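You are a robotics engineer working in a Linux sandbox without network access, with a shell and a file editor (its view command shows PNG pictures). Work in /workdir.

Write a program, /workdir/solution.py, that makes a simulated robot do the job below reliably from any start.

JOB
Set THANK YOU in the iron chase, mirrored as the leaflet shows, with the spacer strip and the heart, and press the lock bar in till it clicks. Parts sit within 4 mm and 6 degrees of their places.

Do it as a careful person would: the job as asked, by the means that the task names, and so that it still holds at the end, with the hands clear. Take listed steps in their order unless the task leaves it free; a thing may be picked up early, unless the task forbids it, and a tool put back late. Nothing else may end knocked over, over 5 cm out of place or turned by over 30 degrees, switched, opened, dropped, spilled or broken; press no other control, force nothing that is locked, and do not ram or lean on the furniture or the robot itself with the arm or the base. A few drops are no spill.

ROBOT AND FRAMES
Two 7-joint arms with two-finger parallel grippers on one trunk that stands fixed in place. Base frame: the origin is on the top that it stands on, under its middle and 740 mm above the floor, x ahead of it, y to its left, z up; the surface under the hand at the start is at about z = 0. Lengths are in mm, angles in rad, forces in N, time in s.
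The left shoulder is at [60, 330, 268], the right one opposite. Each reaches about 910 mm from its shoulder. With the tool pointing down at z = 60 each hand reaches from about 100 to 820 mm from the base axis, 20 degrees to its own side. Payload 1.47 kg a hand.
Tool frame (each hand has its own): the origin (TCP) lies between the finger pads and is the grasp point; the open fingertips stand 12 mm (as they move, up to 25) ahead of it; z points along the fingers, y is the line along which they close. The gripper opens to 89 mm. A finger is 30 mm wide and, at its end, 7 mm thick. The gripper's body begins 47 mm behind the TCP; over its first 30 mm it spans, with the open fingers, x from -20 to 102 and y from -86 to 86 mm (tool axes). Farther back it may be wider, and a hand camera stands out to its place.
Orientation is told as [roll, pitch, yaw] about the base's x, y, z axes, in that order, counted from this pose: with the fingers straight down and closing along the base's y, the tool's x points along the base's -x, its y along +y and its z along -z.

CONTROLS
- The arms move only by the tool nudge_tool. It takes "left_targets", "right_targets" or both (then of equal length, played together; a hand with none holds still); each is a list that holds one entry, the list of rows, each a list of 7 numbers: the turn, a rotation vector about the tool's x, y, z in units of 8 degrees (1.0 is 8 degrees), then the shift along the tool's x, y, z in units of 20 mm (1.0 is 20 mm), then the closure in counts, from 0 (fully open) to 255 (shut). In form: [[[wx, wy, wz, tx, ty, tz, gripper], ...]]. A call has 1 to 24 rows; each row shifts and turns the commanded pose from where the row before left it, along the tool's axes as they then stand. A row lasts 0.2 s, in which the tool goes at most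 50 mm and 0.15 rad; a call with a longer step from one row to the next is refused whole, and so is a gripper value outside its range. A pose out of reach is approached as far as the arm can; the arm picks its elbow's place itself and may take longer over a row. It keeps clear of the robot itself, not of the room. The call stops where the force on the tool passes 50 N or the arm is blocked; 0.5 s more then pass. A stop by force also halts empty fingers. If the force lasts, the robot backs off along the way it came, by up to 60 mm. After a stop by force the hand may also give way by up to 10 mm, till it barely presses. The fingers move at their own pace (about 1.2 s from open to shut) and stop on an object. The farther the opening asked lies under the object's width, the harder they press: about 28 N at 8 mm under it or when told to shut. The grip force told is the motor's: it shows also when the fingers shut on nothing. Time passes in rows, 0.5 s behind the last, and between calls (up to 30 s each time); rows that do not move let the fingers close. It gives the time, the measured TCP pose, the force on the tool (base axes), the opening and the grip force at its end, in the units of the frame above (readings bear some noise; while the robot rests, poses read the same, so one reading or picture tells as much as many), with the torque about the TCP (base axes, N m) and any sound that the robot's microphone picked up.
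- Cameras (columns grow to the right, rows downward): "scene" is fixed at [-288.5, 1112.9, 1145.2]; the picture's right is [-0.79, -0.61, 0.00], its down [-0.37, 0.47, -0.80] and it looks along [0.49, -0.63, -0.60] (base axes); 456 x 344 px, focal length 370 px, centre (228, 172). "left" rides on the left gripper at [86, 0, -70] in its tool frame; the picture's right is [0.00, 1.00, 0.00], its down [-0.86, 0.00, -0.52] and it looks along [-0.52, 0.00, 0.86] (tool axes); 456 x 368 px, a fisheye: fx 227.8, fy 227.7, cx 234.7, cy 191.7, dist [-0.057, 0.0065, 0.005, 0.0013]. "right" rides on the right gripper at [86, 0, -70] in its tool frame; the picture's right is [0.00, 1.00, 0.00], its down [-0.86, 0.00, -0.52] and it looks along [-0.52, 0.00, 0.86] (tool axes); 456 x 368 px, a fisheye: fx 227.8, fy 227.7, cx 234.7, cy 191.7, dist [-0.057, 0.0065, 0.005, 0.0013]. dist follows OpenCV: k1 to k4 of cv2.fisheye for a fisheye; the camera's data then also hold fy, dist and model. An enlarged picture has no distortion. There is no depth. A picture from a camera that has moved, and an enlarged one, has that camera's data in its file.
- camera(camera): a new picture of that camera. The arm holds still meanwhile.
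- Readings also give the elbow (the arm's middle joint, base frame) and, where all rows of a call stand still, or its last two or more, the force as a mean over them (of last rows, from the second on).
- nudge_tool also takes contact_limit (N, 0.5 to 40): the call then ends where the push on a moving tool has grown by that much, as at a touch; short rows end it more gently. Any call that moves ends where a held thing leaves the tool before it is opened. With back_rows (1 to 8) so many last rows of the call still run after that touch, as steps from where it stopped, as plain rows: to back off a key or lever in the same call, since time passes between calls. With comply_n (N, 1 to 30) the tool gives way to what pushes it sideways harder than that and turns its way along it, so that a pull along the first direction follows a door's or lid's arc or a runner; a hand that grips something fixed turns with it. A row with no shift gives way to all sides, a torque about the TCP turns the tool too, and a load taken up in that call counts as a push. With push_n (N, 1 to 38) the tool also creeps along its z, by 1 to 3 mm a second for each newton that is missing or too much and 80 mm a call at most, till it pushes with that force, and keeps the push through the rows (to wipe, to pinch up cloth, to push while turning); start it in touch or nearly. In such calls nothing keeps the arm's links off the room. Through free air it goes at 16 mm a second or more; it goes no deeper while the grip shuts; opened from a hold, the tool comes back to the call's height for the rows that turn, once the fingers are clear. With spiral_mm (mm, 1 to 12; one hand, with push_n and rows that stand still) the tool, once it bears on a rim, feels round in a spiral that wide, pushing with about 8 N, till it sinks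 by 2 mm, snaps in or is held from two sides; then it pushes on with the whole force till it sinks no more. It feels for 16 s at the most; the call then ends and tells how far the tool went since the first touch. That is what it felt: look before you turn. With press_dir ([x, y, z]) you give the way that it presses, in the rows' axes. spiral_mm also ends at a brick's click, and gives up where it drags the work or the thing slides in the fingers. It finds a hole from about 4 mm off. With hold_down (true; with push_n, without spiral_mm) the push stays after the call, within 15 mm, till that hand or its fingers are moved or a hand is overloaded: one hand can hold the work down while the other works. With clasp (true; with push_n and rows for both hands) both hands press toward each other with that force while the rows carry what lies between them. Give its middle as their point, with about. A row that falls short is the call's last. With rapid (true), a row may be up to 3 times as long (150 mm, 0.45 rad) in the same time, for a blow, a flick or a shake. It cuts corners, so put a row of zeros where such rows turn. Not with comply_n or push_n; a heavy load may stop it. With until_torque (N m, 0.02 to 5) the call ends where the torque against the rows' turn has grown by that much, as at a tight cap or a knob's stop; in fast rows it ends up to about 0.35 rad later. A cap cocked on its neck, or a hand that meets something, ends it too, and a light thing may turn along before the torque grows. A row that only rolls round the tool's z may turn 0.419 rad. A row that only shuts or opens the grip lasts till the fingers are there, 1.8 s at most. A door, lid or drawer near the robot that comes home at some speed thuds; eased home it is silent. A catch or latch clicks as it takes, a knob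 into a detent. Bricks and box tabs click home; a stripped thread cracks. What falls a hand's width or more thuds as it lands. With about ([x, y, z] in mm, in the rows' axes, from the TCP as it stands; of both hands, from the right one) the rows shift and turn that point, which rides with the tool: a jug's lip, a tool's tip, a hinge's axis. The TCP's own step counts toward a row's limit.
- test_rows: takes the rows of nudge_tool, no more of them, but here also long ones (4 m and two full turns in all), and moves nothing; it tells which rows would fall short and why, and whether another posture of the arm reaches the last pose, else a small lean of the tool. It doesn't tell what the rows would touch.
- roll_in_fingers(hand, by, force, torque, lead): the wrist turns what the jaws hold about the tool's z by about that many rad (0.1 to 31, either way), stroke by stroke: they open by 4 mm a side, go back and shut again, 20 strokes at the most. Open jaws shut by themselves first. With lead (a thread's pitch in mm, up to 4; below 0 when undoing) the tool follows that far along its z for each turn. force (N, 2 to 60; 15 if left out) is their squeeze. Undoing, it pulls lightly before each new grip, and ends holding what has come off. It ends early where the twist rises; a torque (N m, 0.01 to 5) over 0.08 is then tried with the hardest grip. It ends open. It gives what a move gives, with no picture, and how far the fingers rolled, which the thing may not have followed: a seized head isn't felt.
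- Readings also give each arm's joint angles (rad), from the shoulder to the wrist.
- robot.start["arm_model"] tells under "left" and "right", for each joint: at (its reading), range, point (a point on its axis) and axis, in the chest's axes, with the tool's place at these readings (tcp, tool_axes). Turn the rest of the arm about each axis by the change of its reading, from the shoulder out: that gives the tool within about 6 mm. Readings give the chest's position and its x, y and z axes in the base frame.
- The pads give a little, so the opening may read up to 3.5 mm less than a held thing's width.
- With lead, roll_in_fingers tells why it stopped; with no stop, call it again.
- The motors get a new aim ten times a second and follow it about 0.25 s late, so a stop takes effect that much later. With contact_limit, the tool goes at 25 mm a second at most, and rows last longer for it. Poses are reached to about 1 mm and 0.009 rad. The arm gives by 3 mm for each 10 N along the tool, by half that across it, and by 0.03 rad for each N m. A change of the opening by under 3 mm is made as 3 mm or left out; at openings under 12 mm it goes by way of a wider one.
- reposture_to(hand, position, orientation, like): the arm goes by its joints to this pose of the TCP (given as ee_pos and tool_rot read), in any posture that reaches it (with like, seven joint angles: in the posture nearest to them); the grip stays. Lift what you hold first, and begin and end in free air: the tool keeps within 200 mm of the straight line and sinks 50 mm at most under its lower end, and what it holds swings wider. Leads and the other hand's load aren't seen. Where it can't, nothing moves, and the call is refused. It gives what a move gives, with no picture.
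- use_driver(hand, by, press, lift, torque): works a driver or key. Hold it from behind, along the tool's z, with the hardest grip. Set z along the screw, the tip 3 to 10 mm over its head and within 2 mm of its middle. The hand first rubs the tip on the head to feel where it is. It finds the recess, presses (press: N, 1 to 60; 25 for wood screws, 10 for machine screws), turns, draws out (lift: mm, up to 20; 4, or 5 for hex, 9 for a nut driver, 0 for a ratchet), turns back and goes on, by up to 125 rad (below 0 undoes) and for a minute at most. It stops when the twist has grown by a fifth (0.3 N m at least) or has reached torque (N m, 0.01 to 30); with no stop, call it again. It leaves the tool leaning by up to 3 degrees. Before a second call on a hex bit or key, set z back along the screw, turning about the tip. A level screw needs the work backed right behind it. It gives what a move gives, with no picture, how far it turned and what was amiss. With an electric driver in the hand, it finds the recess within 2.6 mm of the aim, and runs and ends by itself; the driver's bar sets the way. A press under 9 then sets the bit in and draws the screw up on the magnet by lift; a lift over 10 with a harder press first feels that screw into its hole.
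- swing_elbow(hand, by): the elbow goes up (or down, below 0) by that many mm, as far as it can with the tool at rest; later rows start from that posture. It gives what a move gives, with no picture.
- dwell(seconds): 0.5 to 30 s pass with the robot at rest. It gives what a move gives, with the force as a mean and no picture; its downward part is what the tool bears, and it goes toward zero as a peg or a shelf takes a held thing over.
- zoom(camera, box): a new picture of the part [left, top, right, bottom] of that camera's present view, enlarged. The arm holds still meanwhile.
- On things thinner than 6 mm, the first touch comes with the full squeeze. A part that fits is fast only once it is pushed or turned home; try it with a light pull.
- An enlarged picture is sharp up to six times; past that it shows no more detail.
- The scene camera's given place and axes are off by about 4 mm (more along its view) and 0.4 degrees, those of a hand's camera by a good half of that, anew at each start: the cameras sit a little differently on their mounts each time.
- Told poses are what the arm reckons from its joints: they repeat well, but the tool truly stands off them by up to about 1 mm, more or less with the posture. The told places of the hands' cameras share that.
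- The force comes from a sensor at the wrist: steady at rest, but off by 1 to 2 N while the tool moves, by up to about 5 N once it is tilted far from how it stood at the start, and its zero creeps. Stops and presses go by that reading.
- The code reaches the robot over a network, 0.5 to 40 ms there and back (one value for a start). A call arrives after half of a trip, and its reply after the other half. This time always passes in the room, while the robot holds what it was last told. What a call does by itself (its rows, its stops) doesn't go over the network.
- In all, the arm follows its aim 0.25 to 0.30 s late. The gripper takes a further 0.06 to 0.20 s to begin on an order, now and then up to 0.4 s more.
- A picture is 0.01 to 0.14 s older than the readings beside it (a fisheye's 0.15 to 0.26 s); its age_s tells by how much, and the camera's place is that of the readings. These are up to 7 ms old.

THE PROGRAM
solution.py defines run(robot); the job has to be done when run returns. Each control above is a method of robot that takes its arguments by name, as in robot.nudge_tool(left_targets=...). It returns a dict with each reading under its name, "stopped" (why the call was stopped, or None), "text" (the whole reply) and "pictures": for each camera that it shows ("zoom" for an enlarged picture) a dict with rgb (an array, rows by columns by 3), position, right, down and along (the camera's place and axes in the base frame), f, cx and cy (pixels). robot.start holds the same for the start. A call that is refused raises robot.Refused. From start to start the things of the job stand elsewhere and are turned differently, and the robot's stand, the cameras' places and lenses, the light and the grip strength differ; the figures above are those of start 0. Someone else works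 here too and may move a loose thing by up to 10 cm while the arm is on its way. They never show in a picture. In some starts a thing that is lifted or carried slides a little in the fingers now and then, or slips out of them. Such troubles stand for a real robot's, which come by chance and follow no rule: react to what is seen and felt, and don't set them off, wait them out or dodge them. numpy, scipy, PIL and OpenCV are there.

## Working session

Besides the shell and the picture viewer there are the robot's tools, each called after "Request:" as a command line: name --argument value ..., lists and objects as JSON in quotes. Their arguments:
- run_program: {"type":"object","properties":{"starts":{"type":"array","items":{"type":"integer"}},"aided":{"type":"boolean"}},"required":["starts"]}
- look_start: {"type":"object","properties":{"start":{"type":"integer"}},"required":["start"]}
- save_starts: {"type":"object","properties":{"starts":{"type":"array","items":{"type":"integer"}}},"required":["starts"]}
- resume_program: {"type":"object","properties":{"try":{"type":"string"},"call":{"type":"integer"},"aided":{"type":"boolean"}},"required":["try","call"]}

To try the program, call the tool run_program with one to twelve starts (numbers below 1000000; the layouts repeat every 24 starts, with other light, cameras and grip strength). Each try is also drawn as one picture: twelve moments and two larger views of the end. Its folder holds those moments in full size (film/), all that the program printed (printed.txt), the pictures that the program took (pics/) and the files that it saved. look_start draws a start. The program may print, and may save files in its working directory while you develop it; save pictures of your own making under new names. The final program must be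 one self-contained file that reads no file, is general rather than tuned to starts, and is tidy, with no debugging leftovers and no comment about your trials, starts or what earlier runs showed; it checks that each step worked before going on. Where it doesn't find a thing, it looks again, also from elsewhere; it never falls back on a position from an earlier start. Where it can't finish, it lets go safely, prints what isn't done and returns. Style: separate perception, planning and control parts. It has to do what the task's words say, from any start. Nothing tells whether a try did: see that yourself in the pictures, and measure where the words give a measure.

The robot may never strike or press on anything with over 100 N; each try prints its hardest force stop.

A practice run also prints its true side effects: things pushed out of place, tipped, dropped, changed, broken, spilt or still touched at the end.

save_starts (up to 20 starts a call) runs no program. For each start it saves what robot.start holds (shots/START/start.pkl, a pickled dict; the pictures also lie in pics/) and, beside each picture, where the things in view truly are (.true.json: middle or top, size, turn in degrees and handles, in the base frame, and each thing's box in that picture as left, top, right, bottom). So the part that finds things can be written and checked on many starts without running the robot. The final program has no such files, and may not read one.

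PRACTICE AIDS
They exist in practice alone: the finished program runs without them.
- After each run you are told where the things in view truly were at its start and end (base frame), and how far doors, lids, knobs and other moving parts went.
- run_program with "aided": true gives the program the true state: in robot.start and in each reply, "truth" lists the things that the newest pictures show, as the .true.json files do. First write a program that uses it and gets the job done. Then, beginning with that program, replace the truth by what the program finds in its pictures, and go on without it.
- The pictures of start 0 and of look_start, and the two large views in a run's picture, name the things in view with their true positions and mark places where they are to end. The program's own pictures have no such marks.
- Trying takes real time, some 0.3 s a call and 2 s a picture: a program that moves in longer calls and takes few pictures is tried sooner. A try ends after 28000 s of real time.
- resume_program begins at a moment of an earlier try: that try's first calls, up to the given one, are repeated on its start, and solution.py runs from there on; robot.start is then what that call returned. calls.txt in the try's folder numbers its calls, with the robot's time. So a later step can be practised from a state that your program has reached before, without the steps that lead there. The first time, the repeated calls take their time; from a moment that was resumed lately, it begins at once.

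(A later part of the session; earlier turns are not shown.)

```bash
cd /workdir && cat src/c_kinematics.py src/d_planning.py
```

```text
# =============================================================================
# Planning
# =============================================================================

TUCK_COST = 7.0


class ArmModel:
    """Kinematics of one arm, for many postures at once."""

    def __init__(self, description, chest):
        axes, shift = np.eye(3), np.zeros(3)
        self.points, self.axes = [], []
        for angle, point, axis in zip(description["at"], np.array(description["point"]),
                                      np.array(description["axis"])):
            self.points.append(axes @ point + shift + chest)
            self.axes.append(np.round(axes @ axis))
            undo = rotation(-angle * unit(axis))
            shift, axes = axes @ (point - undo @ point) + shift, axes @ undo
        self.tcp = axes @ description["tcp"] + shift + chest
        self.tool_axes = np.round(axes @ np.array(description["tool_axes"]).T)
        limits = np.array(description["range"])
        self.middle, self.half_range = limits.mean(1), (limits[:, 1] - limits[:, 0]) / 2
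        self.base = self.points[0][:2]
        self.sense = self.axes[0][2]

    def forward(self, joints):
        """TCP positions and axes, and the joints' points and axes."""
        frame = np.tile(np.eye(3), (len(joints), 1, 1))
        at = np.tile(self.points[0], (len(joints), 1))
        points, axes = [], []
        for i, axis in enumerate(self.axes):
            at = at + frame @ (self.points[i] - self.points[max(i - 1, 0)])
            points.append(at)
            axes.append(frame @ axis)
            cross, angle = np.cross(np.eye(3), axis), joints[:, i, None, None]
            frame = frame @ (np.eye(3) + np.sin(angle) * cross
                             + (1 - np.cos(angle)) * (cross @ cross))
        return (at + frame @ (self.tcp - self.points[6]), frame @ self.tool_axes,
                np.stack(points, 1), np.stack(axes, 1))

    def solve(self, targets, seeds, rounds=30):
        """Joint angles near the seeds, and their margin to the limits (-1: not reached)."""
        joints = np.array(seeds, float)
        for i in range(rounds):
            position, frame, points, axes = self.forward(joints)
            error = np.c_[(targets[:, :3, 3] - position) / 300,
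                          rotation_vector(targets[:, :3, :3] @ frame.transpose(0, 2, 1))]
            transposed = np.concatenate([np.cross(axes, position[:, None] - points) / 300, axes], 2)
            jacobian = transposed.transpose(0, 2, 1)
            margin = self.half_range - abs(joints - self.middle)
            ease = -np.sign(joints - self.middle) * np.clip(0.25 - margin, 0, 0.15)
            ease *= i < rounds - 5
            rest = error[..., None] - jacobian @ ease[..., None]
            step = ease + (transposed @ np.linalg.solve(jacobian @ transposed + 5e-4 * np.eye(6),
                                                        rest))[..., 0]
            joints += step * np.minimum(1, 0.35 / (abs(step).max(1, keepdims=True) + 1e-9))
        reached = (abs(error).max(1) < 2e-3) & (points[:, 3, 2] > 330)
        return joints, np.where(reached, margin.min(1), -1.0)

    def polar(self, position):
        offset = np.asarray(position)[..., :2] - self.base
        return np.hypot(offset[..., 0], offset[..., 1]), np.arctan2(offset[..., 1], offset[..., 0])

    def seeds(self, targets, tuck):
        """Rough postures: plain (tuck 0), or with the hand tucked under the forearm (1, -1)."""
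        azimuth = self.polar(targets[:, :3, 3])[1]
        yaw = np.arctan2(-targets[:, 0, 1], targets[:, 1, 1])
        if tuck:
            seed = np.array([1.1 * tuck, -0.25, -0.9 * tuck, 2.8, 2.7 * tuck, -0.5, 0.55 * tuck])
        else:
            seed = np.array([0, 0, 0, 2.0, 0, 1.0, np.pi])
        seeds = np.tile(seed, (len(targets), 1))
        seeds[:, 0] += self.sense * azimuth
        seeds[:, 6] = wrap(seeds[:, 6] + self.sense * (azimuth - yaw))
        return seeds

    def postures(self, *stages):
        """The best posture for each target of the first stage, from which the tool can go on
        to its targets of the later stages, and what that costs (infinite: out of reach)."""
        stages = np.array(stages)
        count = stages.shape[1]
        best, costs = np.zeros((count, 7)), np.full(count, np.inf)
        radius = self.polar(stages[..., :3, 3])[0]
        for tuck in (0, 1, -1):
            rows = np.flatnonzero((costs > TUCK_COST) & (radius.max(0) < (330 if tuck else 860)))
            if not len(rows):
                continue
            first, cost = None, np.zeros(len(rows))
            joints = self.seeds(stages[0, rows], tuck)
            for targets in stages[:, rows]:
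                joints, margin = self.solve(targets, joints, 30 if first is None else 14)
                first = joints if first is None else first
                cost = np.maximum(cost, strain(joints, margin, tuck))
            better = cost < costs[rows]
            best[rows[better]], costs[rows[better]] = first[better], cost[better]
        return best, costs


def strain(joints, margin, tuck):
    cost = (TUCK_COST * abs(tuck) + 12 * np.clip(0.25 - margin, 0, 1)
            + 3 * np.clip(0.7 - joints[:, 3], 0, 1))
    if not tuck:
        cost += 2 * np.clip(abs(joints[:, 2]) - 0.3, 0, 2) + 3 * np.clip(abs(joints[:, 6]) - 2.6, 0, 1)
    return np.where((margin < 0.1) | (joints[:, 3] < 0.4), np.inf, cost)


def tuck_of(joints):
    return int(np.sign(joints[4])) if abs(joints[4]) > 1.9 and joints[5] < 0 else 0


def gaps(frames, boxes, obstacles):
    """For each frame, how far the boxes that ride on it stay from the obstacles, at least."""
    moving = np.array(frames)[:, None] @ np.array([middle for middle, _ in boxes])
    fixed = np.array([middle for middle, _ in obstacles])
    a, b = (np.array([half for _, half in group]) for group in (boxes, obstacles))
    offset = fixed[:, :3, 3] - moving[:, :, None, :3, 3]
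    result = np.linalg.norm(offset, axis=3) - np.linalg.norm(a, axis=1)[:, None]
    result -= np.linalg.norm(b, axis=1)
    i, j, k = np.nonzero(result < 30)
    first, second = moving[i, j, :3, :3].transpose(0, 2, 1), fixed[k, :3, :3].transpose(0, 2, 1)
    axes = unit(np.concatenate([first, second, np.cross(
        first[:, :, None], second[:, None]).reshape(-1, 9, 3) + 1e-6], 1)).transpose(0, 2, 1)
    result[i, j, k] = (abs(offset[i, j, k, None] @ axes) - a[j, None] @ abs(first @ axes)
                       - b[k, None] @ abs(second @ axes)).max((1, 2), initial=-np.inf)
    return result.min((1, 2))


class World:
    """Where things were seen last."""

    def __init__(self, pillars):
        self.pillars = pillars      # the robot's own columns
        self.mat = None
        self.leaflet = None
        self.chase = None
        self.loose = {}             # poses in the base frame
        self.seated = {}            # how far each sticks out of its slot, to the left and the foot
        self.lost = {}              # near which point to look for a thing
        self.glimpsed = set()       # what has not been seen from close by yet

    def knows(self, shape):
        return self.chase is not None and CHASE not in self.lost if shape is CHASE \
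            else shape in self.loose

    def lose(self, shape, point):
        self.loose.pop(shape, None)
        self.lost[shape] = point

    def contents(self, without=None):
        return [part for shape in self.seated if shape is not without
                for part in placed(slot_of(shape), shape.boxes)]

    def things(self, without=None):
        boxes = [part for shape, frame in self.loose.items() if shape is not without
                 for part in placed(frame, shape.boxes)]
        if self.chase is not None:
            boxes += placed(self.chase, chase_boxes() + self.contents(without))
        return boxes

    def leaflet_boxes(self):
        """The room behind the leaflet's front, which leans back by about 35 degrees."""
        if not self.leaflet:
            return []
        x, low, high = self.leaflet
        return placed(pose((x - 6, 0, 0), rotation(0.6 * Y)),
                      [box((0, low - 25, -20), (150, high + 25, 340))])

    def pillar_boxes(self, point):
        return [part for at in self.pillars for part in placed(
            pose((*at, 0), rotation(np.arctan2(*(point[:2] - at)[::-1]) * Z)),
            [box((-64, -45, 0), (64, 45, 14)), box((-50, -42, 0), (50, 42, 330))])]

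    def obstacles(self, near, without=None):
        return ([box((-900, -1200, -50), (1200, 1200, 0))] + ([self.mat] if self.mat else [])
                + self.leaflet_boxes() + self.pillar_boxes(near) + self.things(without))

    def take_in(self, sightings):
        """Keeps the best sighting of each part that lies where a part can lie."""
        taken = {}
        for shape, fit in sorted(sightings, key=lambda sighting: -sighting[1].score):
            others = [part for other, frame in taken.items() if other is not CHASE
                      for part in placed(frame, other.boxes)]
            if (shape not in taken and shape not in self.seated and -12 < fit.frame[2, 3] < 70
                    and all(gaps([fit.frame], shape.boxes, [other])[0] > -7
                            for other in others + self.leaflet_boxes())):
                taken[shape] = fit.frame
        for shape, frame in taken.items():
            known = self.chase if shape is CHASE else self.loose.get(shape)
            if self.lost.pop(shape, None) is None and known is not None:
                shift, angle = distance(known, nearest_twin(shape, frame, known))
                if shift < 8 and angle < 0.15:
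                    continue
            self.glimpsed.add(shape)
            if shape is CHASE:
                self.chase = frame
            else:
                self.loose[shape] = frame


@dataclass
class Transfer:
    """One hand takes a part and brings it to a goal: a pose on the mat, or None for its slot."""
    side: str
    frame: np.ndarray       # the part's pose
    grasp: np.ndarray       # the tool's pose in the part's frame
    opening: float          # of the fingers on their way down
    cost: float
    goal: np.ndarray = None


STANDOFF = 55.0             # how far over a grasp the hand stands to look
HOVER = 36.0                # how far over its slot a part is held to look
GRIP_DEPTH = {SPACER: 11.0, LOCK_BAR: 7.0}
PAD = np.array([(x, 0, -z) for x in np.arange(-13, 14, 2.0) for z in np.arange(1.5, 26, 2.0)])
MEETING = np.array([370.0, 0.0, 200.0])     # where the hands pass a strip
PASSING_OFFSET = 32.0


def grip_width(shape, grasp):
    return 2 * shape.half @ abs(grasp[:3, 1])


def standoff(frame, grasp):
    return frame @ pose(STANDOFF * upper_axis(frame)) @ grasp


def grasps(shape, up, across, depths, leans, offsets):
    """Grasps from the side `up` that close along `across`: a list of (grasp, cost).

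    A depth is that of the fingers' lowest corner; an offset runs along the tool's x.
    """
    tip = fingertip(2 * shape.half @ abs(across))
    found = []
    for sign, depth, lean, offset in product((1, -1), depths, leans, offsets):
        upright = np.c_[np.cross(up, sign * across), sign * across, -up]
        axes, slant = upright @ rotation(lean * Y), abs(np.sin(lean))
        end = up * (shape.half @ abs(up) - depth + 6 * slant) + offset * upright[:, 0]
        touching = apply(pose(end, axes), PAD)
        touching = touching[(abs(touching) < shape.half - 0.5).all(1)]
        if len(touching) > 14:
            cost = 25 / len(touching) + 0.05 * abs(touching.mean(0) @ upright[:, 0]) + 3 * slant
            found.append((pose(end - tip * axes[:, 2], axes), cost))
    return found


class Planner:
    """Chooses hands, grasps, places and ways.  It moves nothing."""

    def __init__(self, world, models):
        self.world, self.models = world, models

    def entry(self, shape):
        """Where a part goes down, counted from its slot, so as to miss its neighbours."""
        before, above = neighbours(shape)
        x, y = {SPACER: (-3.5, -16.0), LOCK_BAR: (0.0, -3.5)}.get(shape, (-4.0, -3.0))
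        for other in before[-1:]:
            x += self.world.seated[other][0]
        for line in above[-1:]:
            y += min(self.world.seated[other][1] for other in line)
        return np.array([x, y, 0.0])

    def release_heights(self, shape, tools, reserve=0.0):
        """How high over its slot a part has to be let go, held so, for the fingers to be clear."""
        obstacles = chase_boxes() + self.world.contents(shape)
        fingers = finger_boxes(shape.size[1] + 3)
        spots = [self.entry(shape)]
        if shape is not SPACER:
            spots += [0 * X, reserve * (X - Y)]
        heights = np.full(len(tools), np.inf)
        for height in np.arange(14.0, -0.1, -0.5):
            room = [gaps(pose(spot + height * Z) @ slot_of(shape) @ np.array(tools), fingers,
                         obstacles) for spot in spots]
            heights[np.min(room, 0) > 0.9] = height
        return heights

    def seating_grasps(self, shape):
        """For each hand, the grasps with which it can put the part in its slot, cheapest first."""
        offsets = (-24, -12, 0, 12, 24) if shape in STRIPS else (-12, -8, -5, -2, 0, 2, 5, 8, 12)
        options = grasps(shape, Z, Y, [GRIP_DEPTH.get(shape, 8.0)], (0, 0.3, -0.3, 0.55, -0.55),
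                         offsets)
        tools, costs = np.array([tool for tool, _ in options]), np.array([c for _, c in options])
        heights = self.release_heights(shape, tools, reserve=2.0)
        costs += 0.4 * (heights - heights.min()) if heights.min() < np.inf else np.inf
        slot = self.world.chase @ pose(self.entry(shape)) @ slot_of(shape)
        low = np.array([slot @ pose(min(h, 14) * Z) @ tool for h, tool in zip(heights, tools)])
        obstacles = self.world.obstacles(slot[:3, 3], shape)
        costs[gaps(low, hand_boxes(shape.size[1] + 3), obstacles) < 0.3] = np.inf
        options = {}
        for side, model in self.models.items():
            total = costs + model.postures(slot @ pose(HOVER * Z) @ tools, low)[1]
            options[side] = [(tools[k], total[k]) for k in np.argsort(total) if total[k] < np.inf]
        return options

    def holding_costs(self, side, shape, frames, tools):
        """What it costs to take (or leave) a part at each pose with each grasp, and how wide the
        fingers may stand there."""
        low = np.array(frames) @ np.array(tools)
        costs = self.models[side].postures([standoff(*pair) for pair in zip(frames, tools)], low)[1]
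        openings = np.zeros(len(low))
        obstacles = self.world.obstacles(low[:, :3, 3].mean(0), shape)
        widths = np.round([grip_width(shape, tool) for tool in tools], 1)
        for width, spare in product(set(widths), (14.0, 7.0)):
            rows = np.flatnonzero((widths == width) & (costs < np.inf) & (openings == 0))
            if len(rows):
                boxes = hand_boxes(width + spare) + finger_boxes(width)
                openings[rows[gaps(low[rows], boxes, obstacles) > 1.2]] = width + spare
        return np.where(openings > 0, costs + (openings < widths + 10), np.inf), openings

    def pickups(self, side, shape, frame, options):
        """The transfers that begin with one of these grasps, as far as they are possible."""
        if not options:
            return []
        costs, openings = self.holding_costs(side, shape, [frame] * len(options),
                                             [tool for tool, _ in options])
        return [Transfer(side, frame, tool, opening, cost + more)
                for (tool, cost), more, opening in zip(options, costs, openings) if more < np.inf]

    def free_places(self, shape, up=Z, count=2):
        """Poses on the mat with the side `up` on top, near both hands and away from other things."""
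        middle, half = self.world.mat
        lying = rotation(np.cross(up, Z) * np.pi / 2 if up[2] > -1 else np.pi * X)
        places = []
        for angle in np.arange(8) * np.pi / 4:
            frames = np.array(sorted((pose((x, y, MAT_TOP + shape.half @ abs(up)),
                                           rotation(angle * Z) @ lying)
                                      for x in range(250, 480, 25) for y in range(-300, 301, 25)),
                                     key=lambda frame: np.hypot(2 * (frame[0, 3] - 370), frame[1, 3])))
            corners = (inverse(middle) @ frames @ np.c_[CORNERS * shape.half, np.ones(8)].T)[:, :2]
            frames = frames[(abs(corners).max(2) < half[:2] - 12).all(1)]
            others = self.world.things(shape) + self.world.leaflet_boxes()
            places += list(frames[gaps(frames, shape.boxes, others) > 28][:3 * count:3])
        return places

    def putdowns(self, shape, pickups, goals):
        """Each pickup with each goal (pose, cost) at which that hand can leave the part."""
        transfers = []
        for side in self.models:
            pairs = list(product(sorted((one for one in pickups if one.side == side),
                                        key=lambda one: one.cost)[:12], goals))
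            if pairs:
                costs, _ = self.holding_costs(side, shape, [goal for _, (goal, _) in pairs],
                                              [one.grasp for one, _ in pairs])
                transfers += [replace(one, goal=goal, cost=one.cost + cost + more)
                              for (one, (goal, cost)), more in zip(pairs, costs) if more < np.inf]
        return transfers

    def resting_place(self, side, shape, grasp):
        """Where a hand can best leave the part that it holds, or None."""
        up = upper_axis(turn(np.pi * X) @ inverse(grasp))
        goals = self.staging_goals(shape, self.seating_grasps(shape)) if up[2] == 1 else []
        goals += [(place, 50.0) for place in self.free_places(shape, up)]
        found = self.putdowns(shape, [Transfer(side, None, grasp, 0.0, 0.0)], goals)
        return min(found, key=lambda one: one.cost).goal if found else None

    def staging_goals(self, shape, seating):
        """Free places from which the part can go to its slot, each with what that will cost."""
        places = self.free_places(shape)
        costs = np.full(len(places), np.inf)
        for side, options in seating.items():
            for tool, cost in options[:6] if places else []:
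                costs = np.minimum(costs, cost + self.holding_costs(side, shape, places,
                                                                    [tool] * len(places))[0])
        return [(place, 4 + cost) for place, cost in zip(places, costs) if cost < np.inf]

    def transfers(self, shape):
        """The ways to bring a loose part nearer to its slot, the best first."""
        frame = self.world.loose[shape]
        up = upper_axis(frame)
        if shape in STRIPS and up[2] < 1:
            found = self.handovers(shape, frame)
        else:
            seating = self.seating_grasps(shape)
            twins = [frame] + [frame @ turn(np.pi * Z)] * shape.reversible
            found = [one for side in self.models for twin in twins
                     for one in self.pickups(side, shape, twin, seating[side])]
            if min((one.cost for one in found), default=np.inf) > 6:
                options = [option for across in ([Y] if shape in STRIPS else [X, Y]) for option in
                           grasps(shape, Z, across, (12.0, 7.0, 4.5), (0, 0.35, -0.35, 0.7),
                                  (-40, -20, 0, 20, 40) if shape in STRIPS else (-14, -7, 0, 7, 14))]
                pickups = [one for side in self.models
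                           for one in self.pickups(side, shape, frame, options)]
                found += self.putdowns(shape, pickups, self.staging_goals(shape, seating))
        return sorted(found, key=lambda one: one.cost)

    def handovers(self, shape, frame):
        """Pickups, off the middle, of a strip that the other hand is to take and stand upright."""
        up = upper_axis(frame)
        depth = min(2 * shape.half @ abs(up) - 2.5, 12.0)
        options = grasps(shape, up, np.cross(up, X), [depth], [0], [PASSING_OFFSET])
        return [one for side in self.models for one in self.pickups(side, shape, frame, options)]

    def meeting(self, shape, side, grasp):
        """Where a hand offers the strip that it holds, and the other hand's grasp on it.

        The hands lean 45 degrees apart, with their cameras toward opposite ends of the strip.
        """
        face = Z if abs(grasp[2, 1]) > 0.7 else grasp[:3, 1].round()
        taking = min((tool for tool, _ in grasps(shape, face, np.cross(face, X), [12.0], [0],
                                                 [PASSING_OFFSET])),
                     key=lambda tool: tool[:3, 0] @ grasp[:3, 0])
        giver, taker = sorted(self.models.values(), key=lambda model: model is not self.models[side])
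        sign = np.sign(giver.base[1])
        along, down = sign * np.sign(face @ grasp[:3, 1]) * X, unit(np.array([0, -sign, -1.0]))
        offers = np.array([pose(MEETING, rotation(angle * Z)) @ pose(
            PASSING_OFFSET * along - 8 * down, np.c_[along, np.cross(down, along), down])
            for angle in (0, 0.3, -0.3, 0.6, -0.6)])
        takes = offers @ inverse(grasp) @ taking
        costs = giver.postures(offers)[1] + taker.postures(takes @ pose(-150 * Z), takes)[1]
        return offers[np.argmin(costs)], taking

    def pokes(self, y, height, yaws, sides):
        """Tool poses that put the shut fingertips at that height over the middle line of the bed,
        turned by one of the yaws against the chase: a list of (side, pose), the best first."""
        leans = (0.0, 0.3, -0.3, 0.55, -0.55)
        tools = np.array([self.world.chase @ pose((0, y, BED_Z + height), rotation(lean * Y))
                          @ tool_pose(fingertip(0) * Z, yaw) for yaw in yaws for lean in leans])
        costs = 5 * np.abs(leans * len(yaws))
        costs[gaps(tools, hand_boxes(0)[6:], self.world.obstacles(tools[0, :3, 3])) < 5] = np.inf
        return self.ranked(sides, costs, tools, pose(STANDOFF * Z) @ tools, tools)

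    def ranked(self, sides, costs, tools, *stages):
        """The tool poses as (side, pose) by what they cost with the stages, the cheapest first."""
        found = [(cost + 0.3 * rank, side, tool) for rank, side in enumerate(sides)
                 for cost, tool in zip(costs + self.models[side].postures(*stages)[1], tools)]
        return [(side, tool) for cost, side, tool in sorted(found, key=lambda one: one[0])
                if cost < np.inf]

    def viewpoints(self, target, eyes, sides):
        """Tool poses that put a camera at one of the eyes with the target in plain sight:
        a list of (side, pose), the best first."""
        tools = [pose(eye, tool[:3, :3]) @ pose(-CAMERA_IN_TOOL[:3, 3]) for eye in eyes
                 for tool in (tool_pose((0, 0, 0), yaw, pitch) for pitch in (0, 0.25)
                              for yaw in np.arange(8) * np.pi / 4)]
        sight = unit(np.array([apply(inverse(tool), target) for tool in tools])
                     - CAMERA_IN_TOOL[:3, 3])
        costs = 4 * np.linalg.norm(sight - (-0.3, 0, 0.95), axis=1)
        costs[(costs > 2.4) | (gaps(tools, hand_boxes(FULLY_OPEN),
                                    self.world.obstacles(target)) < 15)] = np.inf
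        return self.ranked(sides, costs, tools, tools)

    def stops(self, side, start, end, joints):
        """Poses at or near the end, each with a posture like `joints`, to which to go by joints."""
        model = self.models[side]
        column, azimuth = pose((*model.base, 0)), model.polar(end[:3, 3])[1]
        back = 0.0 if tuck_of(joints) else model.polar(start[:3, 3])[1] - azimuth
        poses, seeds = [], []
        for swing, out, spin in product((0, back / 2, back), (0, 50), (0, 0.9, -0.9)):
            outward = pose(out * rotation(azimuth * Z) @ X)
            poses.append(column @ turn(swing * Z) @ inverse(column) @ outward @ end @ turn(spin * Z))
            seeds.append(joints + model.sense * np.array([swing, 0, 0, 0, 0, 0, spin]))
        postures, margins = model.solve(np.array(poses), seeds)
        clear = gaps(poses, hand_boxes(FULLY_OPEN), self.world.obstacles(end[:3, 3])) > 30
        return [(poses[k], postures[k]) for k in np.flatnonzero(clear & (margins > 0.1))]

    def route(self, side, start, start_joints, end, end_joints, boxes, carried):
        """Waypoints round the arm's column, as low as is clear for the boxes on the tool."""
        model = self.models[side]
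        (r0, a0), (r1, a1) = model.polar(start[:3, 3]), model.polar(end[:3, 3])
        yaws = [np.arctan2(-frame[0, 1], frame[1, 1]) for frame in (start, end)]
        spin = a1 - a0 - model.sense * (end_joints[6] - start_joints[6])
        spin += wrap(yaws[1] - yaws[0] - spin)
        tilts = [rotation_vector(rotation(-yaw * Z) @ frame[:3, :3] @ TOOL_DOWN)
                 for yaw, frame in zip(yaws, (start, end))]
        farthest = max(start[0, 3], end[0, 3], 380)
        count = int(max(np.linalg.norm(end[:3, 3] - start[:3, 3]) / 30, abs(spin) / 0.12)) + 2
        way = []
        for t in np.linspace(0, 1, count):
            x, y = model.base + (r0 + t * (r1 - r0)) * rotation((a0 + t * (a1 - a0)) * Z)[:2, 0]
            way.append(pose((min(x, farthest), y, start[2, 3] + t * (end[2, 3] - start[2, 3])),
                            rotation((yaws[0] + t * spin) * Z)
                            @ rotation(tilts[0] + t * (tilts[1] - tilts[0])) @ TOOL_DOWN))
        obstacles = [box((-900, -1200, -50), (1200, 1200, 36))] + self.world.leaflet_boxes()
        obstacles += self.world.things(carried)
        for height in (0, 80, 95, 110, 130, 160, 200, 260, 330):
            lifted = [raised(frame, height) for frame in way]
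            if gaps(lifted, boxes, obstacles).min() > 8:
                break
        return lifted + [end]
```

```bash
cd /workdir && cat src/e_control.py src/f_job.py
```

```text
# =============================================================================
# Control
# =============================================================================

class Trouble(Exception):
    """A step did not work out; the caller may look again and repeat it."""


class Hand:
    """One arm with its gripper."""

    def __init__(self, robot, side):
        self.robot, self.side = robot, side
        self.model = ArmModel(robot.start["arm_model"][side],
                              np.array(robot.start["chest position"]))
        self.read(robot.start)
        self.aim = self.pose.copy()     # the commanded pose, from which rows count
        self.closure = 0.0
        self.part = self.grasp = None   # what it holds, and the tool's pose in that part's frame

    def read(self, reply):
        side = self.side
        self.reply = reply
        self.pose = pose(reply[side + "_ee_pos"],
                         Rotation.from_euler("xyz", reply[side + "_tool_rot"]).as_matrix()
                         @ TOOL_DOWN)
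        self.joints = np.array(reply[side + "_joint angles"])
        self.force = np.array(reply[side + "_wrist_force"])
        self.opening = reply[side + "_width"]

    def load_boxes(self):
        return placed(inverse(self.grasp), self.part.boxes) if self.part else []

    def boxes(self):
        return hand_boxes(min(self.opening, FULLY_OPEN)) + self.load_boxes()

    def part_pose(self):
        return self.pose @ inverse(self.grasp)

    def holds(self):
        return self.part is not None and -5 < self.opening - grip_width(self.part, self.grasp) < 2

    def rows(self, waypoints, step):
        rows, last = [], self.aim
        for waypoint in waypoints:
            shift = waypoint[:3, 3] - last[:3, 3]
            spin = rotation_vector(last[:3, :3].T @ waypoint[:3, :3])
            count = int(max(np.linalg.norm(shift) / step, np.linalg.norm(spin) / 0.14)) + 1
            for k in range(count):
                axes = last[:3, :3] @ rotation(spin * k / count)
                row = [*spin / count / np.radians(8), *axes.T @ shift / count / 20, self.closure]
                rows.append([float(value) for value in row])
            last = waypoint
        return rows

    def nudge(self, rows, **options):
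        self.read(self.robot.nudge_tool(**{self.side + "_targets": [rows]}, **options))
        return not self.reply["stopped"] and "out of reach" not in self.reply["text"]

    def follow(self, waypoints, step=45.0, **options):
        """Moves through the waypoints in straight lines; tells whether it got to the last."""
        rows = self.rows(waypoints, step)
        done = all(self.nudge(rows[i:i + 24], **options) for i in range(0, len(rows), 24))
        shift, angle = distance(self.pose, waypoints[-1])
        self.aim = (waypoints[-1] if done and shift < 1.2 and angle < 0.01 else self.pose).copy()
        return done and shift < 6 and angle < 0.05

    def feel(self, waypoints, limit=4.0, step=3.0):
        """Like follow, but slowly and only as far as nothing is in the way."""
        return self.follow(waypoints, step, contact_limit=limit)

    def shift(self, vector, step=20.0):
        return self.follow([pose(vector) @ self.aim], step)

    def reposture(self, target, joints):
        orientation = Rotation.from_matrix(target[:3, :3] @ TOOL_DOWN).as_euler("xyz")
        try:
            self.read(self.robot.reposture_to(hand=self.side, position=target[:3, 3].tolist(),
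                                              orientation=orientation.tolist(),
                                              like=[float(angle) for angle in joints]))
        except self.robot.Refused:
            return False
        arrived = distance(self.pose, target)[0] < 4
        self.aim = (target if arrived else self.pose).copy()
        return arrived

    def set_opening(self, opening):
        closure = float(np.clip((FULLY_OPEN - opening) / 0.35, 0, 255))
        if closure != self.closure:
            self.closure = closure
            self.nudge([[0, 0, 0, 0, 0, 0, closure]])

    def grip(self, part, grasp):
        self.part, self.grasp = part, grasp
        self.set_opening(0)
        return self.holds()

    def release(self, spare):
        """Opens the fingers by `spare` beyond the part's width; gives the part's pose."""
        frame = self.part_pose()
        self.set_opening(grip_width(self.part, self.grasp) + spare)
        self.part = self.grasp = None
        return frame


# =============================================================================
# The job
# =============================================================================

class Job:
    def __init__(self, robot):
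        self.hands = {side: Hand(robot, side) for side in ("left", "right")}
        self.cameras = {side: Camera(robot, hand) for side, hand in self.hands.items()}
        models = {side: hand.model for side, hand in self.hands.items()}
        self.world = World([np.array(robot.start["chest position"][:2])]
                           + [model.base for model in models.values()])
        self.planner = Planner(self.world, models)
        self.active = self.hands["left"]
        self.failed = []        # (side, tool pose) of grasps that the arm could not get to

    # ------------------------------------------------------------- getting about

    def other(self, hand):
        return self.hands["right" if hand.side == "left" else "left"]

    def sides(self):
        return [self.active.side, self.other(self.active).side]

    def check_load(self, hand):
        """Notes where a part fell, if it has left the fingers."""
        if hand.part and not hand.holds():
            shape, frame = hand.part, hand.part_pose()
            hand.part = hand.grasp = None
            self.world.lose(shape, frame[:3, 3])
            raise Trouble(f"the {shape.name} slipped out")

    def change_posture(self, hand, target, joints):
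        """Goes by the joints to a pose over the target or near that."""
        for height in (200, 280):
            hand.follow([raised(hand.aim, height)])
            self.check_load(hand)
            for level in np.linspace(target[2, 3], height, 4):
                (joints,), _ = hand.model.solve(raised(target, level)[None], [joints], 12)
            for stop in self.planner.stops(hand.side, hand.aim, raised(target, height), joints):
                if hand.reposture(*stop):
                    return self.check_load(hand)
                self.check_load(hand)
        raise Trouble("the arm found no way")

    def travel(self, hand, target, *then):
        """Brings the tool to the target, in a posture from which it can go on as given."""
        (joints,), (cost,) = hand.model.postures([target], *([later] for later in then))
        if cost == np.inf:
            raise Trouble("out of reach")
        tuck, (shift, angle) = tuck_of(joints), distance(hand.pose, target)
        by_rows = tuck == tuck_of(hand.joints) and (not tuck or (shift < 60 and angle < 0.5))
        for by_joints in (False, True) if by_rows else (True,):
            if by_joints:
                self.change_posture(hand, target, joints)
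            arrived = hand.follow(self.planner.route(hand.side, hand.aim, hand.joints, target,
                                                     joints, hand.boxes(), hand.part))
            self.check_load(hand)
            if arrived:
                return
        raise Trouble("the arm did not get there")

    def park(self, hand):
        sign = np.sign(hand.model.base[1])
        rest = tool_pose((150, sign * 620, 380), np.pi + sign * 1.27)
        if distance(hand.pose, rest)[0] > 30:
            hand.follow([raised(hand.aim, 300)])
            self.travel(hand, rest)

    def use(self, side):
        self.active = self.hands[side]
        self.park(self.other(self.active))
        return self.active

    def go_to_look(self, target, eyes):
        """Brings a camera to one of the eyes; gives that camera, or None."""
        for side, tool in self.planner.viewpoints(target, eyes, self.sides())[:3]:
            with suppress(Trouble):
                self.use(side).set_opening(FULLY_OPEN)
                self.travel(self.active, tool)
                return self.cameras[side]

    # ------------------------------------------------------------- finding things

    def sightings(self, camera, top, thorough):
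        world = self.world
        top = top.without(world.leaflet_boxes())
        known = placed(world.chase, world.contents()) if world.seated else []
        return camera.find_parts(top, known + world.pillar_boxes(top.eye), thorough)

    def survey(self, thorough):
        """Looks the whole table over from above, each hand on its own side."""
        world, tops, sightings = self.world, [], []
        for side, span in product(self.hands, (165, 495)):
            hand, camera = self.use(side), self.cameras[side]
            y = np.sign(hand.model.base[1]) * span
            if span > 200 and not thorough and not tops[-1].green()[-3 if y < 0 else 2].any():
                continue
            hand.set_opening(FULLY_OPEN)
            self.travel(hand, tool_pose((400, y, 470), np.pi, 0.12) @ pose(-CAMERA_IN_TOOL[:3, 3]))
            camera.calibrate()
            tops.append(camera.top_view((10, y - 270), (620, y + 270)))
            if not world.seated:
                world.mat = find_mat(tops)
                world.leaflet = world.mat and find_leaflet(tops, world.mat)
            sightings += self.sightings(camera, tops[-1], thorough)
        world.take_in(sightings)

    def look_around(self, point, reach=170):
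        """Looks at the table around a point; gives the parts found there."""
        eyes = [(point[0] + dx, point[1] + dy, 310) for dx, dy in
                ((0, 0), (70, 0), (140, 0), (-70, 0), (70, 90), (70, -90))]
        camera = self.go_to_look(point * (1, 1, 0), eyes)
        if camera:
            top = camera.top_view(point[:2] - reach, point[:2] + reach)
            self.world.take_in(self.sightings(camera, top, True))

    def find(self, shape):
        """Makes sure that the world has a pose for the part."""
        world = self.world
        if shape in world.lost:
            self.look_around(world.lost[shape])
        if not world.knows(shape):
            self.survey(thorough=True)
        if not world.knows(shape):
            raise Trouble(f"the {shape.name} is nowhere to be seen")
        if shape in world.glimpsed:
            if shape is CHASE:
                self.look_at_chase()
            if shape is LOCK_BAR:
                self.find_bar_face()
            world.glimpsed.remove(shape)

    def inspect(self, camera, shape, guess):
        """Measures a loose part from where the hand stands; gives the pictures."""
        seen = camera.measure(shape, guess, self.world.things(shape))
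        if seen is None:
            self.world.lose(shape, guess[:3, 3])
            raise Trouble(f"the {shape.name} is not where it was")
        self.world.loose[shape], views = seen
        return views

    def find_bar_face(self):
        """Looks at the lock bar's top, or at one of its sides if it has fallen over."""
        world = self.world
        frame = world.loose[LOCK_BAR]
        middle, face = frame[:3, 3], frame[:3, 2] * np.sign(frame[2, 2] + 1e-9)
        eyes = [middle + 190 * Z + dx * X for dx in (0, 60, -60)] if face[2] > 0.7 else [
            middle + 175 * Z + 125 * sign * face + dx * frame[:3, 0]
            for sign in (1, -1) for dx in (0, 50, -50)]
        camera = self.go_to_look(middle, eyes)
        if camera is None:
            raise Trouble("no view of the lock bar")
        views = self.inspect(camera, LOCK_BAR, frame)
        frame = world.loose[LOCK_BAR]
        if (frame[:3, 2] @ (views[0].eye - middle) > 0) != shows_slots(
                views, frame @ turn(np.pi * X * (frame[:3, 2] @ (views[0].eye - middle) < 0))):
            world.loose[LOCK_BAR] = frame @ turn(np.pi * X)

    def locate_chase(self, hand, rough=False):
        world = self.world
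        frame = self.cameras[hand.side].measure_chase(
            world.chase, world.contents(), grown(placed(hand.pose, hand.load_boxes()), 1.5), rough)
        if frame is None:
            world.lose(CHASE, world.chase[:3, 3])
            raise Trouble("the chase is not where it was")
        world.chase = frame

    def look_at_chase(self):
        middle = self.world.chase[:3, 3]
        camera = self.go_to_look(middle, [middle + (dx, dy, 220) for dx, dy in
                                          ((0, 0), (60, 0), (-60, 0), (0, 60), (0, -60), (120, 0))])
        if camera is None:
            raise Trouble("no view of the chase")
        self.locate_chase(camera.hand, rough=True)

    def check_grasp(self, hand):
        """Measures how the part sits in the fingers."""
        self.check_load(hand)
        grasp = self.cameras[hand.side].measure_held(hand.part, hand.grasp)
        if grasp is None:
            raise Trouble(f"the {hand.part.name} does not sit in the fingers as it should")
        hand.grasp = grasp

    # ------------------------------------------------------------- handling parts

    def approach(self, shape):
        """Brings a hand over the part and measures it from there; gives the transfer to make."""
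        world = self.world
        for _ in range(4):
            options = [one for one in self.planner.transfers(shape) if not any(
                side == one.side and distance(tool, one.frame @ one.grasp) < (3, 0.05)
                for side, tool in self.failed)]
            if not options:
                world.lose(shape, world.loose[shape][:3, 3])
                raise Trouble(f"no way to take the {shape.name}")
            plan = options[0]
            hand = self.use(plan.side)
            hand.set_opening(max(plan.opening, 50))
            self.failed.append((plan.side, plan.frame @ plan.grasp))
            self.travel(hand, standoff(plan.frame, plan.grasp), plan.frame @ plan.grasp)
            self.failed.pop()
            views = self.inspect(self.cameras[plan.side], shape, plan.frame)
            frame = world.loose[shape]
            if shape is LOCK_BAR and frame[2, 2] > 0.7 and not shows_slots(views, frame):
                world.loose[shape] = frame @ turn(np.pi * X)
                continue
            shift, angle = distance(frame, plan.frame)
            still = self.planner.pickups(plan.side, shape, frame, [(plan.grasp, 0.0)])
            if still and shift < 12 and angle < 0.2:
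                return replace(still[0], goal=plan.goal)
        raise Trouble(f"the {shape.name} does not stay in place")

    def pick(self, hand, shape, plan):
        tool, up = plan.frame @ plan.grasp, plan.frame[:3, :3] @ upper_axis(plan.frame)
        hand.set_opening(plan.opening)
        if not (hand.follow([pose(40 * up) @ tool, pose(24 * up) @ tool], 15)
                and hand.feel([tool], 5.0, 4.0) and hand.grip(shape, plan.grasp)):
            hand.part = hand.grasp = None
            hand.set_opening(plan.opening)
            hand.shift(STANDOFF * up)
            self.world.lose(shape, plan.frame[:3, 3])
            raise Trouble(f"the fingers missed the {shape.name}")
        del self.world.loose[shape]
        hand.follow([pose(10 * up) @ hand.aim, pose(10 * up + 35 * Z) @ hand.aim], 12)
        self.check_load(hand)

    def put_down(self, hand, goal):
        """Sets the held part down on the mat, by feel."""
        shape = hand.part
        self.travel(hand, pose(45 * Z) @ goal @ hand.grasp, goal @ hand.grasp)
        with suppress(Trouble):
            self.check_grasp(hand)
        self.check_load(hand)
        hand.feel([pose(8 * Z) @ goal @ hand.grasp], 5.0, 5.0)
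        self.check_load(hand)
        hand.feel([pose(-1.5 * Z) @ goal @ hand.grasp], 4.0, 1.5)
        self.check_load(hand)
        self.world.loose[shape] = hand.release(14)
        hand.shift(STANDOFF * Z)

    def stage(self, hand):
        """Sets the held part down where it can be taken up again."""
        goal = self.planner.resting_place(hand.side, hand.part, hand.grasp)
        if goal is None:
            raise Trouble(f"no place for the {hand.part.name}")
        self.put_down(hand, goal)

    def pass_over(self, giver):
        """The other hand takes the strip by the side that is to be up, and sets it down."""
        shape, taker = giver.part, self.other(giver)
        offer, grasp = self.planner.meeting(shape, giver.side, giver.grasp)
        self.travel(giver, offer)
        self.check_grasp(giver)
        frame = giver.part_pose()
        taker.set_opening(grip_width(shape, grasp) + 30)
        self.travel(taker, frame @ grasp @ pose(-150 * Z), frame @ grasp)
        taker.follow([frame @ grasp @ pose(-STANDOFF * Z)], 25)
        frame = self.cameras[taker.side].measure_offered(
            shape, frame, placed(giver.pose, grown(finger_boxes(giver.opening), 4.0)))
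        taken = (frame is not None and taker.follow([frame @ grasp @ pose(-30 * Z)], 15)
                 and taker.feel([frame @ grasp], 5.0, 4.0) and taker.grip(shape, grasp))
        leaver = giver if taken else taker
        leaver.part = leaver.grasp = None
        leaver.set_opening(55)
        leaver.follow([leaver.aim @ pose(-150 * Z)], 25)
        self.use(self.other(leaver).side)
        if not taken:
            raise Trouble(f"the other hand missed the {shape.name}")
        self.stage(taker)

    def over_slot(self, hand, offset, dip=0.0):
        """The tool's pose with its part at an offset from the slot, the right end lower by `dip`."""
        return self.world.chase @ pose(offset) @ slot_of(hand.part) @ turn(dip * Y) @ hand.grasp

    def offset(self, hand):
        """Where the held part is, counted from its slot."""
        return (inverse(self.world.chase @ slot_of(hand.part)) @ hand.part_pose())[:3, 3]

    def sink(self, hand, spot, height, dip=0.0):
        """Lowers the held part by feel; tells whether it got about as far down as asked."""
        if not hand.feel([self.over_slot(hand, (*spot[:2], height), dip)], 4.0, 2.0):
            self.check_load(hand)
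            if self.offset(hand)[2] > height + 3:
                return False
            hand.shift(1.0 * Z)
        return True

    def slide(self, hand, axis, back):
        """Slides the held part along an axis of the chase till it touches, and then a little back."""
        direction = self.world.chase[:3, axis]
        hand.feel([pose((4.5 - self.offset(hand)[axis]) * direction) @ hand.aim], 4.0, 0.7)
        self.check_load(hand)
        hand.shift(-back * direction)

    def lower(self, hand, height):
        """Brings the held part down beside its neighbours, and up to them.

        A part with little room first rides just over the rim till it touches the far side of
        its gap; the spacer, which has rim at both ends, dips its right end for that.
        """
        shape, spot = hand.part, self.planner.entry(hand.part)
        dip = 0.07 * (shape is SPACER)
        hand.follow([self.over_slot(hand, spot + 29 * Z, dip)], 10)
        if any(shape is line[-1] for line in LINES):
            axis = int(shape is LOCK_BAR)
            if not self.sink(hand, spot, RIM_HEIGHT + (0 if dip else 2), dip):
                return False
            self.slide(hand, axis, PLAY[axis] / 2)
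            spot = self.offset(hand)
        if not self.sink(hand, spot, height):
            return False
        if shape.relief:
            self.slide(hand, 1, 0.5)
            self.slide(hand, 0, 0.3)
        return True

    def seat(self, hand):
        """Puts the held part in its slot, measuring both from just above it."""
        shape, entry = hand.part, self.planner.entry(hand.part)
        self.travel(hand, self.over_slot(hand, entry + HOVER * Z), self.over_slot(hand, entry + 8 * Z))
        for _ in range(4):
            self.check_grasp(hand)
            self.locate_chase(hand)
            height, = self.planner.release_heights(shape, [hand.grasp])
            if height == np.inf:
                raise Trouble(f"the {shape.name} has slid too far in the fingers")
            if np.linalg.norm(self.offset(hand) - entry - HOVER * Z) < 8:
                if self.lower(hand, height + 0.3):
                    hand.release(4.5)
                    self.world.seated[shape] = np.zeros(2)
                    hand.shift(35 * self.world.chase[:3, 2], 10)
                    return
                hand.shift((HOVER - self.offset(hand)[2]) * self.world.chase[:3, 2], 10)
            hand.follow([self.over_slot(hand, entry + HOVER * Z)], 15)
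        raise Trouble(f"the {shape.name} does not go in")

    def touch_down(self, y, height, yaws):
        """Sets shut fingertips on what lies at about that height on the bed's middle line."""
        for side, tool in self.planner.pokes(y, height, yaws, self.sides())[:3]:
            with suppress(Trouble):
                hand = self.use(side)
                hand.set_opening(0)
                self.travel(hand, pose(45 * Z) @ tool, tool)
                hand.feel([pose(14 * Z) @ tool], 4.0, 5.0)
                hand.feel([pose(-6 * Z) @ tool], 3.0, 1.5)
                return hand
        raise Trouble("the fingertips do not reach into the chase")

    def push_spacer(self):
        """Pushes the spacer, and with it the first line, up to the head.

        The fingers' flat narrow sides do it just over the floor, where they cannot tip it.
        """
        way = 6 - self.planner.entry(SPACER)[1]
        y = slot_of(SPACER)[1, 3] - SPACER.half[1] - FINGER_HALF_WIDTH - way
        hand = self.touch_down(y, 0.0, (np.pi / 2, -np.pi / 2))
        _, ahead, up = self.world.chase[:3, :3].T
        hand.shift(1.5 * up)
        if hand.feel([pose((way - 4) * ahead) @ hand.aim], 4.0, 2.0):
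            hand.feel([pose(9 * ahead) @ hand.aim], 4.0, 0.7)
        hand.shift(-4 * ahead)
        hand.shift(STANDOFF * up, 12)

    def press_bar(self):
        """Presses the lock bar down till it clicks."""
        hand = self.touch_down(slot_of(LOCK_BAR)[1, 3] - 2.0, LOCK_BAR.size[2], (0, np.pi))
        up = self.world.chase[:3, 2]
        for _ in range(16):
            hand.shift(-1.0 * up)
            print(hand.reply["text"][-60:], hand.force, (inverse(self.world.chase) @ hand.pose @ pose(fingertip(0) * Z))[:3, 3] - BED_Z * Z)
            if hand.force[2] > 42 or "click" in hand.reply["text"]:
                break
        hand.shift(STANDOFF * up, 10)

    def check_seat(self, shape):
        """Measures where the part has come to lie; if that isn't its slot, it counts as loose."""
        world, hand = self.world, self.active
        hand.set_opening(FULLY_OPEN)
        if shape in STRIPS:
            self.locate_chase(hand)
        del world.seated[shape]
        self.inspect(self.cameras[hand.side], shape, world.chase @ slot_of(shape))
        frame = inverse(world.chase @ slot_of(shape)) @ world.loose[shape]
        shift, angle = distance(frame, np.eye(4))
        if shift > 7 or abs(frame[2, 3]) > 3 or angle > 0.14 or frame[2, 2] < np.cos(0.07):
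            raise Trouble(f"the {shape.name} lies {shift:.0f} mm and {angle:.2f} rad off its slot")
        del world.loose[shape]
        world.seated[shape] = np.minimum((shape.corners(frame).min(0) + shape.half)[:2], 0)

    def advance(self, shape):
        """Makes one transfer of the part toward its slot."""
        self.find(CHASE)
        self.find(shape)
        plan = self.approach(shape)
        hand = self.hands[plan.side]
        self.pick(hand, shape, plan)
        if plan.goal is not None:
            self.put_down(hand, plan.goal)
        elif shape in STRIPS and upper_axis(plan.frame)[2] < 1:
            self.pass_over(hand)
        else:
            self.seat(hand)
            if shape is SPACER:
                self.push_spacer()
            if shape is LOCK_BAR:
                self.press_bar()
            self.check_seat(shape)

    def empty_hands(self):
        for hand in self.hands.values():
            for _ in range(2):
                with suppress(Trouble):
                    if hand.part:
                        self.stage(hand)

    def set_part(self, shape):
        for _ in range(10):
            try:
                self.advance(shape)
            except Trouble as trouble:
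                print(f"Again: {trouble}.")
                self.empty_hands()
            if shape in self.world.seated:
                return
        raise Trouble(f"the {shape.name} is not set")

    def run(self):
        self.survey(thorough=False)
        for shape in STEPS:
            self.set_part(shape)


def run(robot):
    job = Job(robot)
    try:
        job.run()
        print("THANK YOU is set and locked.")
    except Trouble as trouble:
        print(f"Not done: {trouble}.")
    for hand in job.hands.values():
        with suppress(Trouble):
            job.park(hand)
```

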